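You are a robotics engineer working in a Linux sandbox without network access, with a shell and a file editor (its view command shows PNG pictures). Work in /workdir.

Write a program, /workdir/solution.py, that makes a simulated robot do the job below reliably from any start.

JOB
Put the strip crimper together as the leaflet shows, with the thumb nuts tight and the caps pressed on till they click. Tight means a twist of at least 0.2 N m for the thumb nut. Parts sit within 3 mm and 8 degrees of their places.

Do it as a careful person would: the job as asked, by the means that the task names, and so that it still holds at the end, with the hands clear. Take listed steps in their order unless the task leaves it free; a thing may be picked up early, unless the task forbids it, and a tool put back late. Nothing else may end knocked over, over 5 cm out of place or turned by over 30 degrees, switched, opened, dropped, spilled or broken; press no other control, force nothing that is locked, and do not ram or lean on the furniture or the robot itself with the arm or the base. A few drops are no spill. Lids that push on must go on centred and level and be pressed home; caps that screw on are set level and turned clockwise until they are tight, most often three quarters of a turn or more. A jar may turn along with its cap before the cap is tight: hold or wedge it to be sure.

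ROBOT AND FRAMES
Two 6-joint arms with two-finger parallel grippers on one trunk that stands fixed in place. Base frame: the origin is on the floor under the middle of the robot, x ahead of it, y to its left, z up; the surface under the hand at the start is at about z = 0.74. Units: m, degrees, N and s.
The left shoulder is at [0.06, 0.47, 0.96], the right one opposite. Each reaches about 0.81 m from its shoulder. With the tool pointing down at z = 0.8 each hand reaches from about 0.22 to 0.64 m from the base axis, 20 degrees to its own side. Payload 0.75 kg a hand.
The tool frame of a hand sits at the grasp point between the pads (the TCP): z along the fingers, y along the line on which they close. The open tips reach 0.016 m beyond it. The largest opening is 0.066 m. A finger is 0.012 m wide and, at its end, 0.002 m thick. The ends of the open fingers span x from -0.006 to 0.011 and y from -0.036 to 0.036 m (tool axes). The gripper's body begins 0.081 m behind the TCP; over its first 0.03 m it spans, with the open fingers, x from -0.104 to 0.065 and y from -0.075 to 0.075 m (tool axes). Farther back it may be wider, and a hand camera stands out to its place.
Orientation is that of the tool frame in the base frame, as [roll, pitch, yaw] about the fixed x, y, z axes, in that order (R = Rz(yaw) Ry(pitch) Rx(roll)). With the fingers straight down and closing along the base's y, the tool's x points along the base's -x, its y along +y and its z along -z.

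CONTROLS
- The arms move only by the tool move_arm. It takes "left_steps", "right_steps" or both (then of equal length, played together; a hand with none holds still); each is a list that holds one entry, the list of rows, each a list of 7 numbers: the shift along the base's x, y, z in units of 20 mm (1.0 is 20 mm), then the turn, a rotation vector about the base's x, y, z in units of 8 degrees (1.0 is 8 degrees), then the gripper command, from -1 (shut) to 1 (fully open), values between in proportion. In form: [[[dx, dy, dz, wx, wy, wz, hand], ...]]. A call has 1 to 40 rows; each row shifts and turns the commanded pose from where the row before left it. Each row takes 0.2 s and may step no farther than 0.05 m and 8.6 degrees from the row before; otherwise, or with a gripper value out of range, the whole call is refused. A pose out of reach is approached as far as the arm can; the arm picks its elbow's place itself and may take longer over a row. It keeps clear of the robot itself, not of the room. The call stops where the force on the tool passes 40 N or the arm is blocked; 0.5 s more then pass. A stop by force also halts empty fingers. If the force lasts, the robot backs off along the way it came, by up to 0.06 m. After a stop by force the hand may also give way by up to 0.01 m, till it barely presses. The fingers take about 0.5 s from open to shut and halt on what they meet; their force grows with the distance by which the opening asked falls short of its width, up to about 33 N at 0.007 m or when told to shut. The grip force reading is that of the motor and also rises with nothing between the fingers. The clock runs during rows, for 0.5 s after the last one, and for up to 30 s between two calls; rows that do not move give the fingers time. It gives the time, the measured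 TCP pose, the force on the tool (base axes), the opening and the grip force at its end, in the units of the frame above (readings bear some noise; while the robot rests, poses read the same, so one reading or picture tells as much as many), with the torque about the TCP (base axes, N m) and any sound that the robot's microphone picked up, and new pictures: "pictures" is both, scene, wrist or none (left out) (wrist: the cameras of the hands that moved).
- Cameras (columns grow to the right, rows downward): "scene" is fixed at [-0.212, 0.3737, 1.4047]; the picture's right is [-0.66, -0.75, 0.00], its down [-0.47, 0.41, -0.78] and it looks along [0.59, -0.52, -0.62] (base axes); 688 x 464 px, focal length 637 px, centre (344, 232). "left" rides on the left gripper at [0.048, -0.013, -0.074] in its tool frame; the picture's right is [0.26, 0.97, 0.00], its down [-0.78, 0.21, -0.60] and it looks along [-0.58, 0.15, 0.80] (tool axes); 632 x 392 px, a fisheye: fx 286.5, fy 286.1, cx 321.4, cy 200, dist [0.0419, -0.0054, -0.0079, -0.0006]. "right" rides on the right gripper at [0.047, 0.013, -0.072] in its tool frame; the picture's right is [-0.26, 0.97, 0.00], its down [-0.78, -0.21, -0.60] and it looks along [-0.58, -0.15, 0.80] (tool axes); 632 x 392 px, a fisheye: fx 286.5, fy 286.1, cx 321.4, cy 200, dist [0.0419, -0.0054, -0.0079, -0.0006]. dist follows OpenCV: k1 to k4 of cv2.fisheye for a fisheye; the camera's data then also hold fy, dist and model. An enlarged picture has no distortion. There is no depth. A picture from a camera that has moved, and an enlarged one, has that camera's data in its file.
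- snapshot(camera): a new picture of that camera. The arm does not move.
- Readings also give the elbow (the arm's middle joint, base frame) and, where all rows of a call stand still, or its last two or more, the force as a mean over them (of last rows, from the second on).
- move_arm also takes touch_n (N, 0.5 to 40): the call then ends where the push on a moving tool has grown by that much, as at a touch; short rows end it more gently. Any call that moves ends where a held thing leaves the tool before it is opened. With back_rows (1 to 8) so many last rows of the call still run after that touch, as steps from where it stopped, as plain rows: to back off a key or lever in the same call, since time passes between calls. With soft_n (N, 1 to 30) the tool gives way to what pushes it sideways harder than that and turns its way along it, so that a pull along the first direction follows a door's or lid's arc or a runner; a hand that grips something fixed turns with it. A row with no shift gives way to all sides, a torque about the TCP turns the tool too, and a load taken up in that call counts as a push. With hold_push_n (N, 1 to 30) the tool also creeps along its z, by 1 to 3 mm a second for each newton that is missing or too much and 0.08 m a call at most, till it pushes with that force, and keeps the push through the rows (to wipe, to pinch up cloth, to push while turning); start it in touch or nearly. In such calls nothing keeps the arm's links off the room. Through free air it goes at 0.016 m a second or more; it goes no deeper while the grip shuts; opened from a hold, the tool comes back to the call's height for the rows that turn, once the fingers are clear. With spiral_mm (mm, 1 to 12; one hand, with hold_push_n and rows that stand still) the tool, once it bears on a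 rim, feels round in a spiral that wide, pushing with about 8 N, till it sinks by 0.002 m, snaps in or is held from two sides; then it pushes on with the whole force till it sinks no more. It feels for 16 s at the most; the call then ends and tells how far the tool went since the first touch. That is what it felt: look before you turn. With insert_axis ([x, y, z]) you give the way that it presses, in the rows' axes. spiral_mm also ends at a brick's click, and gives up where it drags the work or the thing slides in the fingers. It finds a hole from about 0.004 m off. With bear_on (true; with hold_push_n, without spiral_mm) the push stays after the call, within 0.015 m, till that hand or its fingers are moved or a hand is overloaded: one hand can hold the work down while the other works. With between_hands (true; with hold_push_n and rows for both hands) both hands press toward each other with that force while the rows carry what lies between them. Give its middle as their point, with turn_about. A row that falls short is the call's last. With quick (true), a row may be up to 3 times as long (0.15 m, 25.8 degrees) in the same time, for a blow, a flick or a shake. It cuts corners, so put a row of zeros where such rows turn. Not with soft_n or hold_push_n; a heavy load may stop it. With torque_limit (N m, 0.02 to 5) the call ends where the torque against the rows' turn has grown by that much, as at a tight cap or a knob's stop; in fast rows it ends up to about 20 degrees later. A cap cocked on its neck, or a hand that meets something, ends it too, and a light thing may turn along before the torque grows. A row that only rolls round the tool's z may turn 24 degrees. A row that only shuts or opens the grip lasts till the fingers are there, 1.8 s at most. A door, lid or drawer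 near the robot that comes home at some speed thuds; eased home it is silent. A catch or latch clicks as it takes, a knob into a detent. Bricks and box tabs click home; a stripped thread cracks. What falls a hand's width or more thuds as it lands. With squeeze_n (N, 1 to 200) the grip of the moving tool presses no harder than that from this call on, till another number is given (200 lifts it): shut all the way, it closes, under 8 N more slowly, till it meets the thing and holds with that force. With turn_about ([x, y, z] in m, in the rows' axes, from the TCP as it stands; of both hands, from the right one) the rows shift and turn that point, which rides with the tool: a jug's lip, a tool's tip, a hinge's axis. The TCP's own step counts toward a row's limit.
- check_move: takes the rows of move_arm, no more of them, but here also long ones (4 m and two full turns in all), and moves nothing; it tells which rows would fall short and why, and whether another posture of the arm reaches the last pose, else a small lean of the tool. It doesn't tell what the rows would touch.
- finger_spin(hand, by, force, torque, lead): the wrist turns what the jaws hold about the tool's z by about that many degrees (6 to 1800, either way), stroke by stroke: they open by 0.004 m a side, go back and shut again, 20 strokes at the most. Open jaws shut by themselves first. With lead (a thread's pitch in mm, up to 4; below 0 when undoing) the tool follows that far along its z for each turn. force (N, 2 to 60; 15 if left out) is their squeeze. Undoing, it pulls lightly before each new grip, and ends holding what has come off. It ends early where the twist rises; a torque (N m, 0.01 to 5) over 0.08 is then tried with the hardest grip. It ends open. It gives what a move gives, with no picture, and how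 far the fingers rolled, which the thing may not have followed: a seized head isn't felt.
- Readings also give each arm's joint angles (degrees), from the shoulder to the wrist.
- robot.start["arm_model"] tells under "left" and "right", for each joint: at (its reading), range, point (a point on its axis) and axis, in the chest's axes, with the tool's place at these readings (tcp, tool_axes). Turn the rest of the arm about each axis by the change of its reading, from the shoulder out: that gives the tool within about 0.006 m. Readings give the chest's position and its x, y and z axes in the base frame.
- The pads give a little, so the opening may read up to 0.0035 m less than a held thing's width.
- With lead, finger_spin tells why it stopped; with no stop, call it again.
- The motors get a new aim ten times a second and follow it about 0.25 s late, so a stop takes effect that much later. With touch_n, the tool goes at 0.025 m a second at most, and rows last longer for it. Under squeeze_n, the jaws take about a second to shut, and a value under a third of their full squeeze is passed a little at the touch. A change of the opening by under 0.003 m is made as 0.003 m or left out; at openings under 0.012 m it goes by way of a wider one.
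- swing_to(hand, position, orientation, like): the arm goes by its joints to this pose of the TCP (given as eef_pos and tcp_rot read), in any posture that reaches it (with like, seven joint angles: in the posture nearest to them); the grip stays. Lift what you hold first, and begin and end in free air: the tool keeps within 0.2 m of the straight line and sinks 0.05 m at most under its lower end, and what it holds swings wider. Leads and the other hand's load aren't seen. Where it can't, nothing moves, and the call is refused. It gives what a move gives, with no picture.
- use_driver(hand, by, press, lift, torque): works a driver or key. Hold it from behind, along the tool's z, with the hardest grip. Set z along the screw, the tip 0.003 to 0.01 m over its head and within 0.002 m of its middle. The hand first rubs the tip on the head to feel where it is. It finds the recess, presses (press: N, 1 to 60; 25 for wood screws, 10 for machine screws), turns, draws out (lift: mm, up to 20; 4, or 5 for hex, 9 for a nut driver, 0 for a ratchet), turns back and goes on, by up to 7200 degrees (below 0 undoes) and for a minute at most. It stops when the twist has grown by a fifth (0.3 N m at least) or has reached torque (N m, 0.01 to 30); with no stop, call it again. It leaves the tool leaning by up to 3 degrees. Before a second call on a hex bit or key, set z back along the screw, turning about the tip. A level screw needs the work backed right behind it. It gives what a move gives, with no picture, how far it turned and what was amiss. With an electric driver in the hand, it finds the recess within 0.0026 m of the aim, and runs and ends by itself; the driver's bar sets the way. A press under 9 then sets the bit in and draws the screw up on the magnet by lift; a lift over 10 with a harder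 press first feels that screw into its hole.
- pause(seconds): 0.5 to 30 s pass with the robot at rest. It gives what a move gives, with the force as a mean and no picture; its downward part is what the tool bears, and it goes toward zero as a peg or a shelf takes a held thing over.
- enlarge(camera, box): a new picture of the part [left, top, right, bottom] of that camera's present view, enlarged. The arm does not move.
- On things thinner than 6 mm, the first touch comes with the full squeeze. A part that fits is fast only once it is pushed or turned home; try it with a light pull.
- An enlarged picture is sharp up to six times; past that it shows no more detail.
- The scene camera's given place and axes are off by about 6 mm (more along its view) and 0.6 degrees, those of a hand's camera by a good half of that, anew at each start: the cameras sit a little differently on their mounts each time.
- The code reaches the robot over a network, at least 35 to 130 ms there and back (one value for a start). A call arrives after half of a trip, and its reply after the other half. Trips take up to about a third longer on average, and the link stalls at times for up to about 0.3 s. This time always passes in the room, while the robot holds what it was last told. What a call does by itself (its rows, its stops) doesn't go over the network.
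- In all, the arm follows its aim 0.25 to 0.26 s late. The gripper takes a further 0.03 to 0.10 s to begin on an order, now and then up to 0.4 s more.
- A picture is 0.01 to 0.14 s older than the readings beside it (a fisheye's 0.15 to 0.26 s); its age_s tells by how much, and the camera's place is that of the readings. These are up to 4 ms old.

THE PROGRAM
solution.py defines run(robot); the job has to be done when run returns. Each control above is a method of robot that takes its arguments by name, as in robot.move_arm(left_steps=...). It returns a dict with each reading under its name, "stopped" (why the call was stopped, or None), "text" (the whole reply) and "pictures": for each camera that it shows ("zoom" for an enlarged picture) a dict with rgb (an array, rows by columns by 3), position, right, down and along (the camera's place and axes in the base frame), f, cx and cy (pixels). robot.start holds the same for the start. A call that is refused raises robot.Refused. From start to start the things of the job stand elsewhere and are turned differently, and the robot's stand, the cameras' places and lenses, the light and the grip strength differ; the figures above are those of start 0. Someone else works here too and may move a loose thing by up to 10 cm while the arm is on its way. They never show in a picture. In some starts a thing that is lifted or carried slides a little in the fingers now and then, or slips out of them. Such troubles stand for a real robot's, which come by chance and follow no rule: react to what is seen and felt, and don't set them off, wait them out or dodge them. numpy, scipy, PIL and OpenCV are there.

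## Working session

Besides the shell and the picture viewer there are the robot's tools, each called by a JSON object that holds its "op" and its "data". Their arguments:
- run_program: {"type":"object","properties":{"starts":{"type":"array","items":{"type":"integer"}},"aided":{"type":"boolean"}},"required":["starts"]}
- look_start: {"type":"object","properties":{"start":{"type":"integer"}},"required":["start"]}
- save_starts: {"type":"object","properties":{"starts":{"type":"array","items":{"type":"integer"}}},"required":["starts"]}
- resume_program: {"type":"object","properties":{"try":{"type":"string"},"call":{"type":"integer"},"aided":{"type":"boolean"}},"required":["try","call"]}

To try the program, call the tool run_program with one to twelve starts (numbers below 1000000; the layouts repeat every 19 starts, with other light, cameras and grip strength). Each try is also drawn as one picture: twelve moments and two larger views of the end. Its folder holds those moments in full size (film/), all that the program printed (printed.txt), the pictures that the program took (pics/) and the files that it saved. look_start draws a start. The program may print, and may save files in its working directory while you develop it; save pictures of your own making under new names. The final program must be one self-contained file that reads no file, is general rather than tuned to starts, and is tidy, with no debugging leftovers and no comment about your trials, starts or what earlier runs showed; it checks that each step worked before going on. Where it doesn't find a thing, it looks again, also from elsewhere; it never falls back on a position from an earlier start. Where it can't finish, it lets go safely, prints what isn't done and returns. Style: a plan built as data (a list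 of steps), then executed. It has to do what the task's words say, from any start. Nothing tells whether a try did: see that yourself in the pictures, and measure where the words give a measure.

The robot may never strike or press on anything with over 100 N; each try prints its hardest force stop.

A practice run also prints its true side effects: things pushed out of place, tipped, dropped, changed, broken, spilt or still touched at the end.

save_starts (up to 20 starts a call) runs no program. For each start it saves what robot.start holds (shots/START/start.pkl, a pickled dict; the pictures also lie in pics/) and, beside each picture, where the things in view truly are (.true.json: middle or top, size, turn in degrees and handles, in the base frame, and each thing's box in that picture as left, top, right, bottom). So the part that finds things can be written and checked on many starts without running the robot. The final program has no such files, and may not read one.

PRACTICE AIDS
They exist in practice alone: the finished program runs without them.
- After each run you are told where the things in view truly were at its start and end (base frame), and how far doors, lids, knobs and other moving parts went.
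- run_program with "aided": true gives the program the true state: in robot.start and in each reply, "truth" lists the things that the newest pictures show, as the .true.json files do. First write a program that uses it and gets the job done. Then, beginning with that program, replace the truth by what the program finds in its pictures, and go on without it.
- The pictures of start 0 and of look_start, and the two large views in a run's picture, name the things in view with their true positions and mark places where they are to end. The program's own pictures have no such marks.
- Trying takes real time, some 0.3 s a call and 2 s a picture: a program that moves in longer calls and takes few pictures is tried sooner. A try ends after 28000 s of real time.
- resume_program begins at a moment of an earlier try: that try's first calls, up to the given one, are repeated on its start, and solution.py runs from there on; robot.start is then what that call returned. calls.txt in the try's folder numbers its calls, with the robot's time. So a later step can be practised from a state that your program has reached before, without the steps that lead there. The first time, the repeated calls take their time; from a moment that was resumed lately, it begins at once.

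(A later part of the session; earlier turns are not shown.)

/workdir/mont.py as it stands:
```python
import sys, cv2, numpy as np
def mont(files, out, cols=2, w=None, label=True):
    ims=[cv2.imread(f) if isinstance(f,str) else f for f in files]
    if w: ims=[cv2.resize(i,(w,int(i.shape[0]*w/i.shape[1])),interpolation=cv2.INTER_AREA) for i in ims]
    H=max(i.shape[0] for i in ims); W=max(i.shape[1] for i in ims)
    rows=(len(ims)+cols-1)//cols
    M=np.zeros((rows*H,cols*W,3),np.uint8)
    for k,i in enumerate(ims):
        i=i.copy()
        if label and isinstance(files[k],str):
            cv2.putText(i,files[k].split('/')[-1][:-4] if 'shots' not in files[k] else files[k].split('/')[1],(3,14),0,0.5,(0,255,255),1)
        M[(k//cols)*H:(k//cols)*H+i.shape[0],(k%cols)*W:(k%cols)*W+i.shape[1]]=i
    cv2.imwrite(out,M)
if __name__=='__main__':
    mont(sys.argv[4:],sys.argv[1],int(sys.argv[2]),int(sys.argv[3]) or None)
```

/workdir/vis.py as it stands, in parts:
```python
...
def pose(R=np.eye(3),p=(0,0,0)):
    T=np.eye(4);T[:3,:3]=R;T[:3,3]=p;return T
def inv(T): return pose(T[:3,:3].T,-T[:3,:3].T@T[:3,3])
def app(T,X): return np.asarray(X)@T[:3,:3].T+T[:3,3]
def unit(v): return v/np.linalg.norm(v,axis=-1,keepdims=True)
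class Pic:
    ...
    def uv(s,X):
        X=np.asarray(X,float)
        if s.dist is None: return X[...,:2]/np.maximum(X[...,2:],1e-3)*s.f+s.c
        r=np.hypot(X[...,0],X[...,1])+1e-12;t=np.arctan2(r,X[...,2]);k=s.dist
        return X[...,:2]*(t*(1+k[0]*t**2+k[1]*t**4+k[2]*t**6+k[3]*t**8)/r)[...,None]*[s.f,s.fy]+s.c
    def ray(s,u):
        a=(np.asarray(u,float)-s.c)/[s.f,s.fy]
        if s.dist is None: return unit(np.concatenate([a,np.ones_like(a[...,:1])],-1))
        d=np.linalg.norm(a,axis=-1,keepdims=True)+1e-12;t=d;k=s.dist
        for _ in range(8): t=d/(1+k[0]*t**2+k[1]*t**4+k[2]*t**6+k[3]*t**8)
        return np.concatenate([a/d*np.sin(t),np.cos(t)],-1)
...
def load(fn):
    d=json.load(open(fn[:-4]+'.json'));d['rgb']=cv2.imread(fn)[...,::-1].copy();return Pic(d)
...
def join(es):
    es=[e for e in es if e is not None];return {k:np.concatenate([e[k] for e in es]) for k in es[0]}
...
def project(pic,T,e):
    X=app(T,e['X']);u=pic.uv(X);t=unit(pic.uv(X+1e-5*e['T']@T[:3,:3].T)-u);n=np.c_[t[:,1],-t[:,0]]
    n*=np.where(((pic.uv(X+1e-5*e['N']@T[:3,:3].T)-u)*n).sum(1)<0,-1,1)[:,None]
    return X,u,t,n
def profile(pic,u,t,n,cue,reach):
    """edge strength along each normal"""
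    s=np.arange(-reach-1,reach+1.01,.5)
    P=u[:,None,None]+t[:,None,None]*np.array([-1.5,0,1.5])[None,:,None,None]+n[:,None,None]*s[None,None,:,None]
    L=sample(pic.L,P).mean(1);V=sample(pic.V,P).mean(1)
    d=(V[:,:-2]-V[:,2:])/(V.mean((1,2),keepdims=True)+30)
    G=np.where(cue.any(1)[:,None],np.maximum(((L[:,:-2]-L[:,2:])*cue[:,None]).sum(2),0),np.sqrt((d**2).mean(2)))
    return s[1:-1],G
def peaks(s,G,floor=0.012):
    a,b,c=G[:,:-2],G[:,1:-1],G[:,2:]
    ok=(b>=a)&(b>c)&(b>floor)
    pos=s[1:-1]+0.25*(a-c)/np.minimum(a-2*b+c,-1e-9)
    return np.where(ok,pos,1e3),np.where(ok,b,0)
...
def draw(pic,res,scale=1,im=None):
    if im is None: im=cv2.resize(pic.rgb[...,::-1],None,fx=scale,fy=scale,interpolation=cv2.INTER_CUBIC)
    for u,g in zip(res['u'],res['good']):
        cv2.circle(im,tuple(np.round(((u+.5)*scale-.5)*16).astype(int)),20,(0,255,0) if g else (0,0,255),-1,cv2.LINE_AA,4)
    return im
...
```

{"op": "run_program", "data": {"starts": [9]}}

```text
start 9: the program ran to its end; ended at 21 s after 18 calls; force stops 0; side effects: none; picture: runs/010_start9/film.png
truly, at the start (base frame, m): crimper base middle [0.439, -0.228, 0.784], turned -163.0 degrees; steel bush middle [0.494, -0.006, 0.761], turned -86.0 degrees; bronze collar middle [0.344, -0.017, 0.748], turned -86.0 degrees; spacer sleeve middle [0.377, 0.068, 0.761], turned 178.0 degrees; guide roller middle [0.364, 0.139, 0.759], turned 48.0 degrees; bronze collar middle [0.342, -0.383, 0.748], turned -92.0 degrees; spacer sleeve middle [0.34, -0.435, 0.761], turned -92.0 degrees; guide roller middle [0.462, -0.631, 0.755], turned -111.0 degrees; plain fluted roller middle [0.418, -0.001, 0.756], turned -86.0 degrees; driving roller middle [0.408, -0.395, 0.767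], turned -92.0 degrees; bridge plate middle [0.493, -0.469, 0.756], turned -92.0 degrees; turning knob middle [0.34, -0.621, 0.75], turned -22.0 degrees; guide cap middle [0.314, 0.177, 0.75], turned -143.0 degrees; guide cap middle [0.352, -0.545, 0.75], turned -92.0 degrees; thumb nut middle [0.309, 0.107, 0.751], turned -137.0 degrees; thumb nut middle [0.429, 0.054, 0.751], turned 27.0 degrees
truly, at the end (base frame, m): crimper base middle [0.439, -0.228, 0.784], turned -163.0 degrees; steel bush middle [0.494, -0.006, 0.761], turned -86.0 degrees; bronze collar middle [0.344, -0.017, 0.748], turned -86.0 degrees; spacer sleeve middle [0.377, 0.068, 0.761], turned 178.0 degrees; guide roller middle [0.364, 0.139, 0.759], turned 48.0 degrees; bronze collar middle [0.342, -0.383, 0.748], turned -92.0 degrees; spacer sleeve middle [0.34, -0.435, 0.761], turned -92.0 degrees; guide roller middle [0.462, -0.631, 0.755], turned -111.0 degrees; plain fluted roller middle [0.418, -0.001, 0.756], turned -86.0 degrees; driving roller middle [0.408, -0.395, 0.767], turned -92.0 degrees; bridge plate middle [0.493, -0.469, 0.756], turned -92.0 degrees; turning knob middle [0.34, -0.621, 0.75], turned -22.0 degrees; guide cap middle [0.314, 0.177, 0.75], turned -143.0 degrees; guide cap middle [0.352, -0.545, 0.75], turned -92.0 degrees; thumb nut middle [0.309, 0.107, 0.751], turned -137.0 degrees; thumb nut middle [0.429, 0.054, 0.751], turned 27.0 degrees
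```

```bash
cd /workdir && python3 - <<'E'
import cv2,glob,numpy as np
from mont import mont
fs=sorted(glob.glob('runs/010_start9/pics/*zoom.png'))
ims=[(255*(cv2.imread(f)/255.)**.55).astype(np.uint8) for f in fs]
cv2.imwrite('tmp/m.png',np.vstack([np.hstack([ims[0],ims[2],ims[3]]),np.hstack([ims[4],ims[6],ims[7]])]))
E
```

```text
(no output)
```

View /workdir/tmp/m.png

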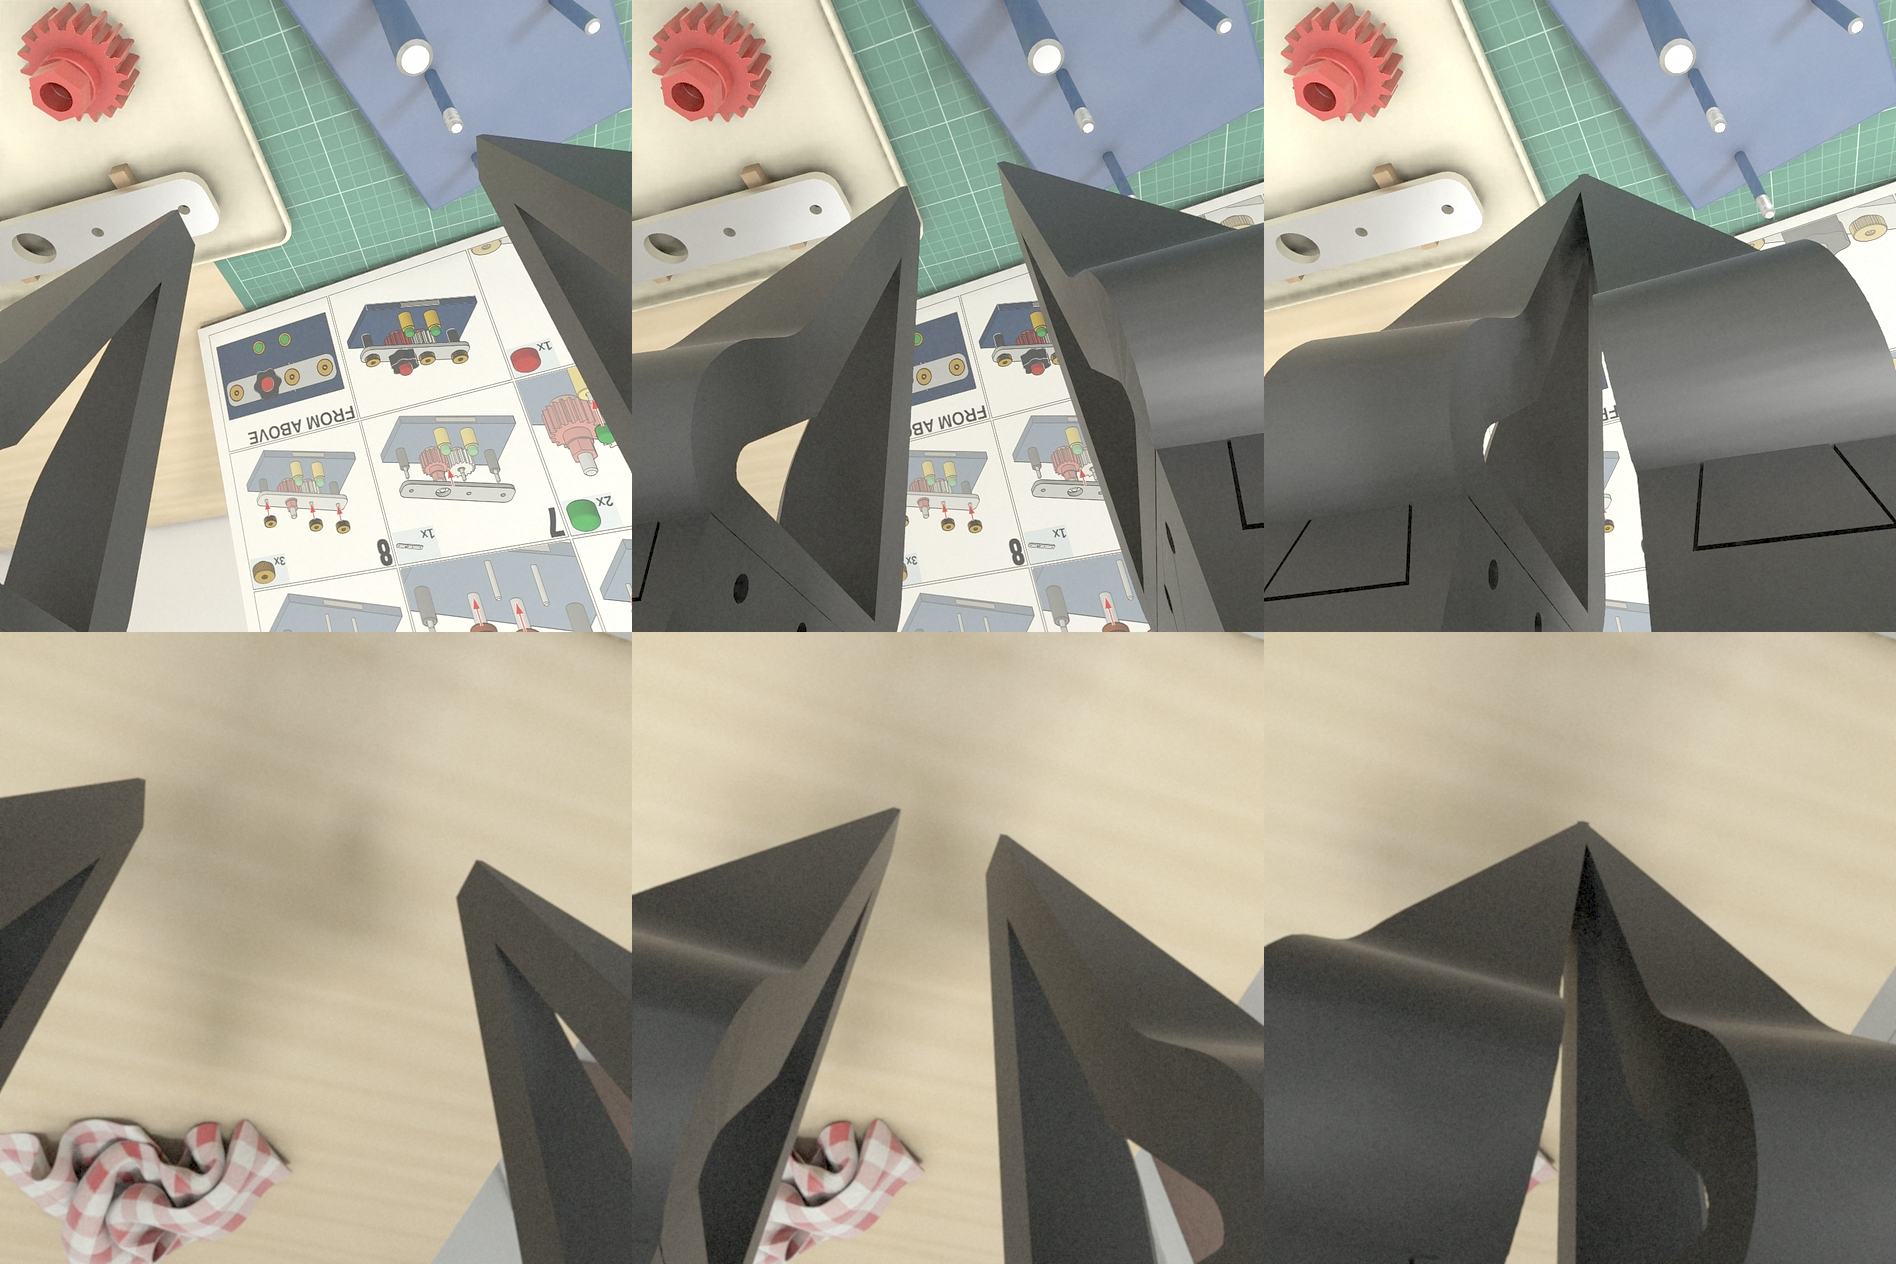

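```bash
cd /workdir && cat > t5.py <<'E'
from vis import *
import pickle,glob
from scipy.optimize import least_squares
np.set_printoptions(precision=3,suppress=True,linewidth=170)
log=pickle.load(open('runs/010_start9/log.pkl','rb'))
V=[]
for i,(n,kw,d) in enumerate(log):
    if n=='enlarge':
        p=load(f'runs/010_start9/pics/{i:03d}_zoom.png');_,side,op,T=d['tag'];V.append((p,side,op,inv(T)@p.T));print(i,side,op,(inv(T)@p.T)[:3,3]*1e3,p.f,p.c)
def tri(v,ua,ub):
    p,side,op,HC=v;ra=HC[:3,:3]@p.ray(ua);rb=HC[:3,:3]@p.ray(ub)
    t=np.linalg.lstsq(np.c_[ra,-rb],[0,-op,0],rcond=None)[0];return (HC[:3,3]+ra*t[0])*1e3,(HC[:3,3]+rb*t[1])*1e3
print(tri(V[0],[178,210],[478,135]),tri(V[0],[195,244],[479,175]),tri(V[0],[160,283],[515,204]))
print(tri(V[4],[145,779-632],[477,860-632]),tri(V[4],[143,826-632],[457,897-632]))
E
python3 t5.py
```

```text
Traceback (most recent call last):
  File "/workdir/t5.py", line 9, in <module>
    p=load(f'runs/010_start9/pics/{i:03d}_zoom.png');_,side,op,T=d['tag'];V.append((p,side,op,inv(T)@p.T));print(i,side,op,(inv(T)@p.T)[:3,3]*1e3,p.f,p.c)
  File "/workdir/vis.py", line 31, in load
    d=json.load(open(fn[:-4]+'.json'));d['rgb']=cv2.imread(fn)[...,::-1].copy();return Pic(d)
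                ~~~~^^^^^^^^^^^^^^^^^
FileNotFoundError: [Errno 2] No such file or directory: 'runs/010_start9/pics/004_zoom.json'
```

```bash
cd /workdir && ls runs/010_start9/pics; cat runs/010_start9/calls.txt | cut -c1-200 | head -8; cat runs/010_start9/pics/002_zoom.json 2>/dev/null | head -c 600
```

```text
000_left.json
000_left.png
000_right.json
000_right.png
000_scene.json
000_scene.png
004_right.json
004_right.png
005_zoom.json
005_zoom.png
006_right.json
006_right.png
007_zoom.json
007_zoom.png
008_right.json
008_right.png
010_zoom.json
010_zoom.png
011_right.json
011_right.png
012_zoom.json
012_zoom.png
013_left.json
013_left.png
014_zoom.json
014_zoom.png
015_left.json
015_left.png
017_zoom.json
017_zoom.png
018_left.json
018_left.png
019_zoom.json
019_zoom.png
020_left.json
020_left.png
021_zoom.json
021_zoom.png
1 3.0 s move_arm
2 5.2 s move_arm
3 7.0 s move_arm
4 7.2 s enlarge
5 9.2 s move_arm
6 9.3 s enlarge
7 11.2 s move_arm
8 11.4 s enlarge
```

```bash
cd /workdir && cat > t5.py <<'E'
from vis import *
import pickle,glob
from scipy.optimize import least_squares
np.set_printoptions(precision=3,suppress=True,linewidth=170)
log=pickle.load(open('runs/010_start9/log.pkl','rb'))
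V=[]
for f,(n,kw,d) in zip(sorted(glob.glob('runs/010_start9/pics/*zoom.png')),[l for l in log if l[0]=='enlarge']):
    p=load(f);_,side,op,T=d['tag'];V.append((p,side,op,inv(T)@p.T))
def tri(v,ua,ub):
    p,side,op,HC=v;ra=HC[:3,:3]@p.ray(ua);rb=HC[:3,:3]@p.ray(ub)
    t=np.linalg.lstsq(np.c_[ra,-rb],[0,-op,0],rcond=None)[0];return (HC[:3,3]+ra*t[0])*1e3,(HC[:3,3]+rb*t[1])*1e3
if __name__=='__main__':
    for p,side,op,HC in V: print(side,op,HC[:3,3]*1e3,p.f,p.c)
    print(tri(V[0],[178,210],[478,135]),tri(V[0],[195,244],[479,175]),tri(V[0],[160,283],[515,204]))
    print(tri(V[4],[145,779-632],[477,860-632]),tri(V[4],[143,826-632],[457,897-632]))
E
python3 t5.py
```

```text
right 0.066 [ 48.328  13.504 -73.383] 487.6 [318.9 265.6]
right 0.043 [ 48.433  13.4   -73.502] 487.6 [318.9 265.6]
right 0.02 [ 48.449  13.4   -73.403] 487.6 [318.9 265.6]
right 0.0 [ 48.548  13.5   -73.42 ] 487.6 [318.9 265.6]
left 0.066 [ 47.672 -13.719 -73.762] 487.6 [318.9 265.6]
left 0.043 [ 47.556 -13.546 -73.662] 487.6 [318.9 265.6]
left 0.02 [ 47.75  -13.635 -73.706] 487.6 [318.9 265.6]
left 0.0 [ 47.769 -13.595 -73.763] 487.6 [318.9 265.6]
(array([  3.429, -31.099,  21.502]), array([ 3.79 , 34.899, 21.672])) (array([ -6.314, -31.353,  21.989]), array([-5.656, 34.638, 22.362])) (array([ -0.014, -30.846,  -0.539]), array([ 0.135, 35.154, -0.44 ]))
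(array([  5.35 , -35.174,  10.423]), array([ 4.911, 30.823, 10.201])) (array([ -4.62 , -35.099,  10.541]), array([-4.859, 30.9  , 10.393]))
```

```bash
cd /workdir && cat > t6.py <<'E'
from t5 import *
def line(a,b,n,N,g):
    a,b=np.array(a,float),np.array(b,float)
    return dict(X=a+(b-a)*((np.arange(n)+.5)/n)[:,None],T=np.tile(unit(b-a),(n,1)),N=np.tile(N,(n,1)).astype(float),cue=np.zeros((n,3)),g=np.array([g]*n))
def fingers(P,op):
    a,kx,ky,t0,ko,g0,a2,kx2=P;a*=1e-3;t0*=1e-3;g0*=1e-3;a2*=1e-3;es=[]
    for s in(-1,1):
        y=op/2+g0;d=.03
        es+=[line([-a,s*y,0],[-a-kx*d,s*(y+ky*d),-d],20,[-1,-s,0],'far'),line([a,s*y,0],[-a,s*y,0],8,[0,-s,1],'tip'),
             line([a2,s*(y+t0),0],[a2+kx2*d,s*(y+t0+ko*d),-d],20,[1,s,1],'outer'),line([a,s*y,0],[a+kx*d,s*(y+ky*d),-d],20,[1,-s,0],'near'),line([a,s*y,0],[a2,s*(y+t0),0],2,[1,0,1],'end')]
    return join(es)
P=np.array([5,.3,.05,1.2,.33,0,5,.3]);C={'right':np.array([0,0,0,-1.2,1.8,21.8]),'left':np.array([0,0,0,.2,-2.1,10.3])}
HC={'right':V[0][3],'left':V[4][3]}
def TT(side,c): return inv(HC[side])@pose(rot(np.radians(c[:3])),c[3:]*1e-3)
use=[0,1,2,4,5,6]
for reach in(30,16,8,4,3,2):
    M=[]
    for i in use:
        p,side,op,_=V[i];e=fingers(P,op);X,u,t,n=project(p,TT(side,C[side]),e)
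        pos,st=peaks(*profile(p,u,t,n,e['cue'],reach));k=st.argmax(1);j=np.arange(len(u));ok=(st[j,k]>0)&(u>3).all(1)&(u<628).all(1)
        if reach>4: ok&=e['g']!='near'
        M.append((u+n*pos[j,k][:,None],n,ok))
    def res(x):
        out=[]
        for i,(pts,n,ok) in zip(use,M):
            p,side,op,_=V[i];c=x[8:14] if side=='right' else x[14:20]
            out.append(((p.uv(app(TT(side,c),fingers(x[:8],op)['X']))-pts)*n).sum(1)[ok])
        return np.r_[np.concatenate(out),x[8:11]/1,x[14:17]/1,x[5]/.1,(x[6]-x[0])/.5,(x[7]-x[1])/.05]
    r=least_squares(res,np.r_[P,C['right'],C['left']],loss='cauchy',f_scale=reach/6,x_scale='jac');P=r.x[:8];C={'right':r.x[8:14],'left':r.x[14:20]}
    print(reach,P,C,np.median(abs(r.fun)))
ims=[]
for i,(pts,n,ok) in zip(use,M):
    p,side,op,_=V[i];u=p.uv(app(TT(side,C[side]),fingers(P,op)['X']));im=(255*(p.rgb[...,::-1]/255.)**.55).astype(np.uint8).copy()
    ims.append(draw(p,dict(u=u,good=ok&(abs(((u-pts)*n).sum(1))<.7)),im=im))
cv2.imwrite('tmp/m.png',np.vstack([np.hstack(ims[:3]),np.hstack(ims[3:])]))
E
python3 t6.py
```

```text
30 [ 5.037  0.338  0.096  1.833  0.442 -0.072  4.937  0.217] {'right': array([ 0.255,  0.388,  0.022, -1.522,  1.403, 22.391]), 'left': array([-0.325,  0.654,  0.142, -0.008, -2.249, 10.681])} 0.115901962613324
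16 [ 5.051  0.34   0.095  1.78   0.439 -0.031  4.902  0.206] {'right': array([ 0.192,  0.293,  0.024, -1.524,  1.446, 22.372]), 'left': array([-0.416,  0.419,  0.065, -0.073, -2.248, 10.813])} 0.12835417735697763
8 [ 5.049  0.348  0.097  1.805  0.441 -0.052  4.892  0.2  ] {'right': array([ 0.097,  0.062, -0.023, -1.459,  1.458, 22.206]), 'left': array([-0.39 ,  0.208,  0.071, -0.026, -2.257, 10.714])} 0.11697349293237469
4 [ 5.165  0.345  0.098  1.958  0.442 -0.08   4.699  0.207] {'right': array([-0.123,  0.388, -0.2  , -1.246,  1.454, 22.032]), 'left': array([-0.347,  0.6  ,  0.102,  0.171, -2.259, 10.592])} 0.1751102270051657
3 [ 5.168  0.344  0.097  2.002  0.438 -0.073  4.682  0.209] {'right': array([-0.037,  0.376, -0.126, -1.27 ,  1.46 , 22.081]), 'left': array([-0.385,  0.56 ,  0.061,  0.15 , -2.264, 10.624])} 0.15562869005137167
2 [ 5.154  0.345  0.097  2.042  0.437 -0.08   4.68   0.209] {'right': array([-0.022,  0.418, -0.101, -1.264,  1.465, 22.056]), 'left': array([-0.4  ,  0.573,  0.04 ,  0.144, -2.269, 10.606])} 0.13495854328843657
```

View /workdir/tmp/m.png

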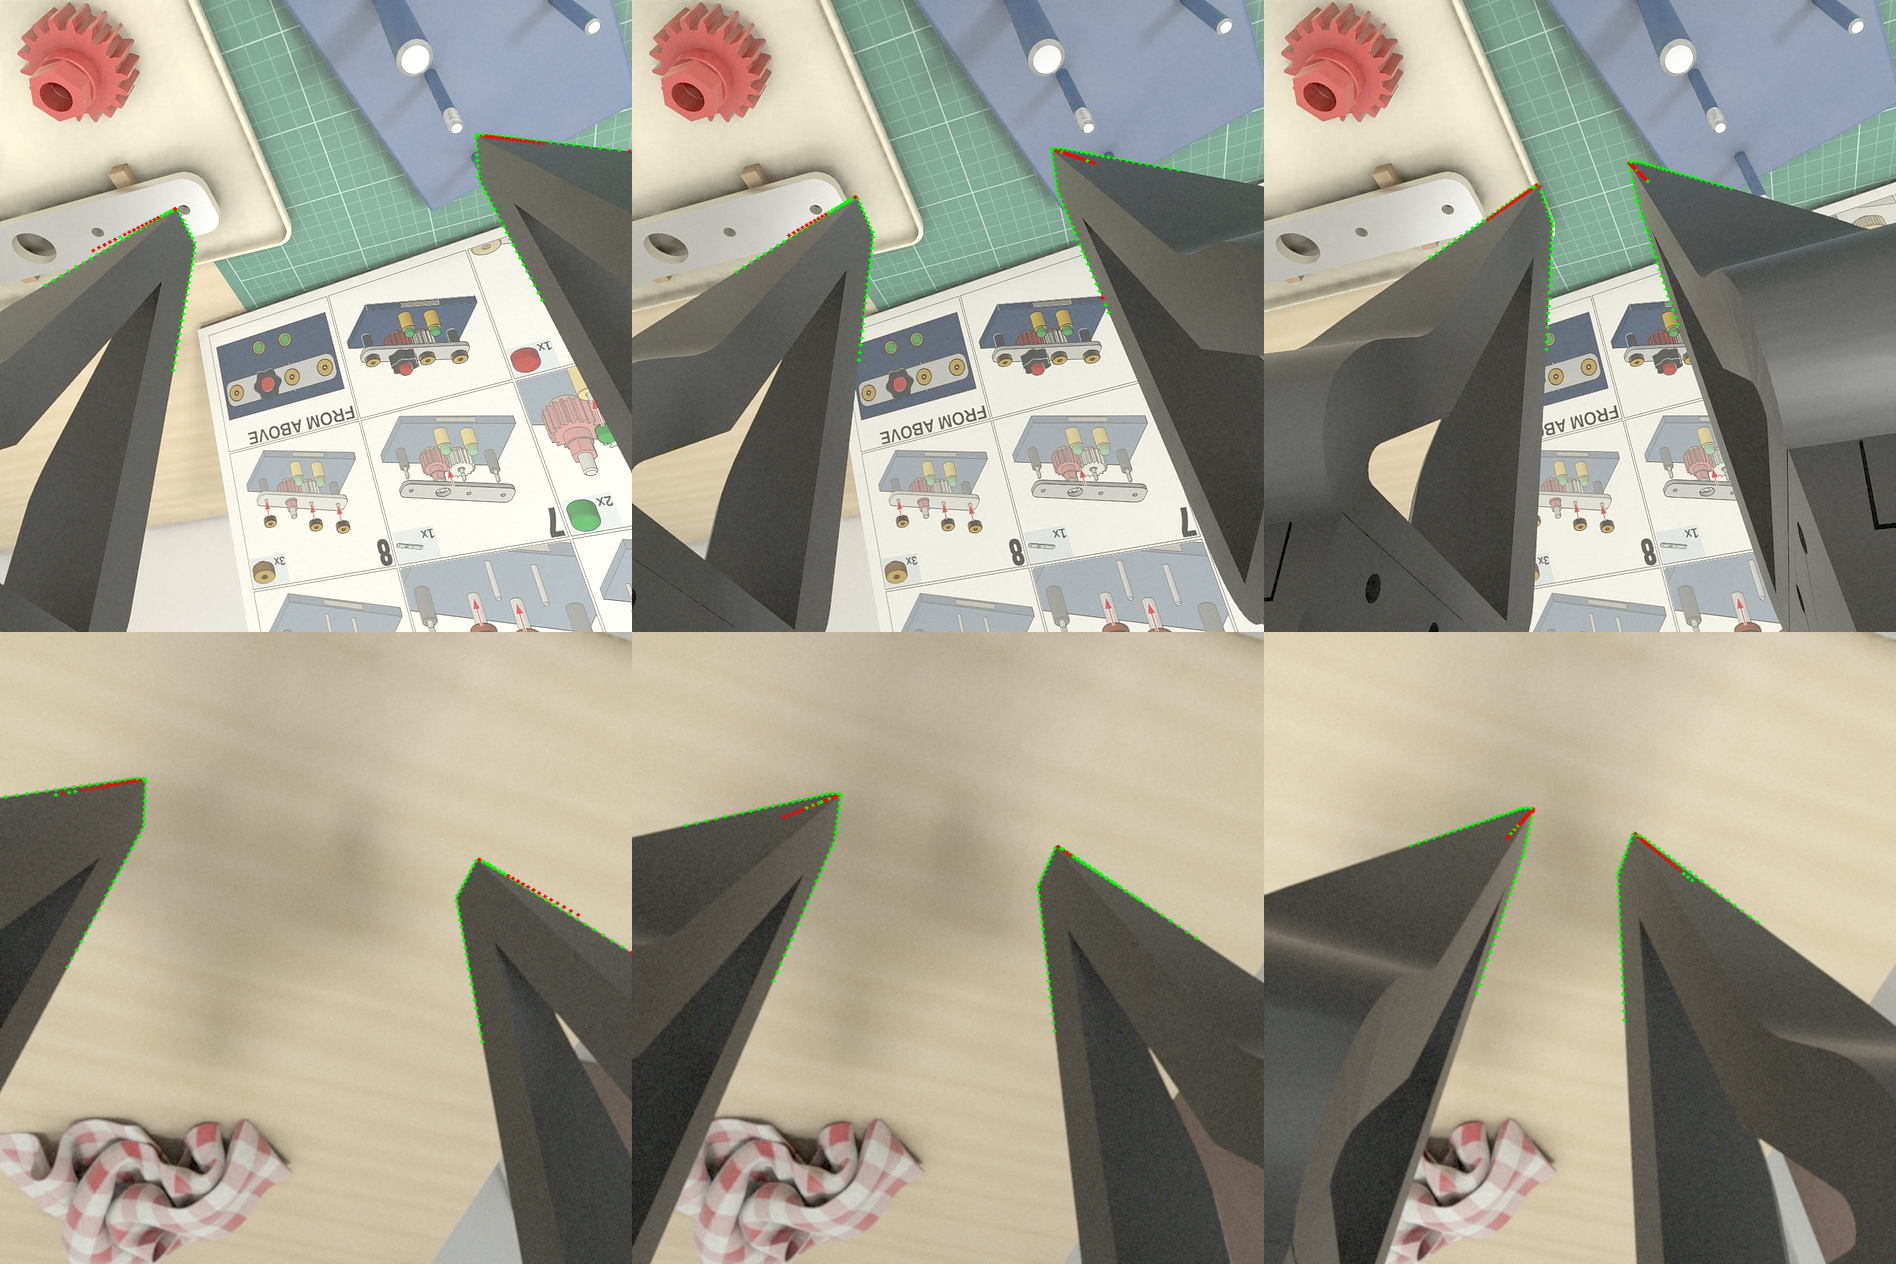

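```bash
cd /workdir
cat > t7.py <<'E'
from vis import *
import pickle,glob
np.set_printoptions(precision=3,suppress=True,linewidth=170)
d=json.load(open('shots/0/pics/000_scene.true.json'));d=d['things'] if isinstance(d,dict) else d
for t in d: print(t['name'],t['size'],t['centre'],t['yaw'])
V={}
for run in('008','009'):
    log=pickle.load(open(f'runs/{run}_start0/log.pkl','rb'))
    for f,(n,kw,d) in zip(sorted(glob.glob(f'runs/{run}_start0/pics/*zoom.png')),[l for l in log if l[0]=='enlarge']):
        if d['tag'][0]!='hand': V.setdefault(d['tag'][0],[]).append((load(f),d['tag'][1],d['tag'][2]))
pickle.dump(V,open('tmp/closeups.pkl','wb'))
H=dict(collar=.009,sleeve=.034,guide=.03,gcap=.013,rcap=.014,knob=.02,plate=.007,drive=.047,bush=.034,roller=.024,nut=.014)
ims=[]
for n,k,half in(('roller',0,.03),('drive',1,.03),('drive',1,.03),('knob',1,.03),('nut',0,.015),('gcap',1,.015)):
    p,C,c=V[n][k];z=c[2]+H[n]/2 if len(ims)!=2 else .768
    g=np.linspace(-half,half,601);X=np.stack(np.broadcast_arrays(c[0]+g[None,:],c[1]-g[:,None],z),-1)
    u=p.uv(app(inv(C),X)).astype(np.float32);im=cv2.remap(p.rgb[...,::-1],u[...,0],u[...,1],cv2.INTER_CUBIC);ims.append(im)
cv2.imwrite('tmp/m.png',np.vstack([np.hstack(ims[:3]),np.hstack(ims[3:])]))
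E
python3 t7.py
```

```text
crimper base [0.2, 0.12, 0.089] [0.406, -0.259, 0.784] 20.0
steel bush [0.012, 0.012, 0.034] [0.455, -0.065, 0.761] -90.0
bronze collar [0.026, 0.026, 0.009] [0.305, -0.065, 0.748] -90.0
spacer sleeve [0.016, 0.016, 0.034] [0.348, 0.04, 0.761] -151.0
guide roller [0.022, 0.022, 0.03] [0.344, 0.198, 0.755] 31.0
bronze collar [0.026, 0.026, 0.009] [0.305, -0.445, 0.748] -90.0
spacer sleeve [0.016, 0.016, 0.034] [0.305, -0.497, 0.761] -90.0
guide roller [0.022, 0.022, 0.03] [0.271, -0.604, 0.759] -167.0
plain fluted roller [0.046, 0.046, 0.024] [0.38, -0.055, 0.756] -90.0
driving roller [0.046, 0.046, 0.047] [0.372, -0.455, 0.767] -90.0
bridge plate [0.19, 0.04, 0.007] [0.46, -0.525, 0.756] -90.0
turning knob [0.05, 0.05, 0.02] [0.365, -0.593, 0.754] -17.0
guide cap [0.016, 0.016, 0.013] [0.261, 0.039, 0.75] -29.0
guide cap [0.016, 0.016, 0.013] [0.313, -0.681, 0.746] 174.0
thumb nut [0.026, 0.026, 0.014] [0.291, 0.193, 0.747] 144.0
thumb nut [0.026, 0.026, 0.014] [0.401, 0.002, 0.751] -63.0
```

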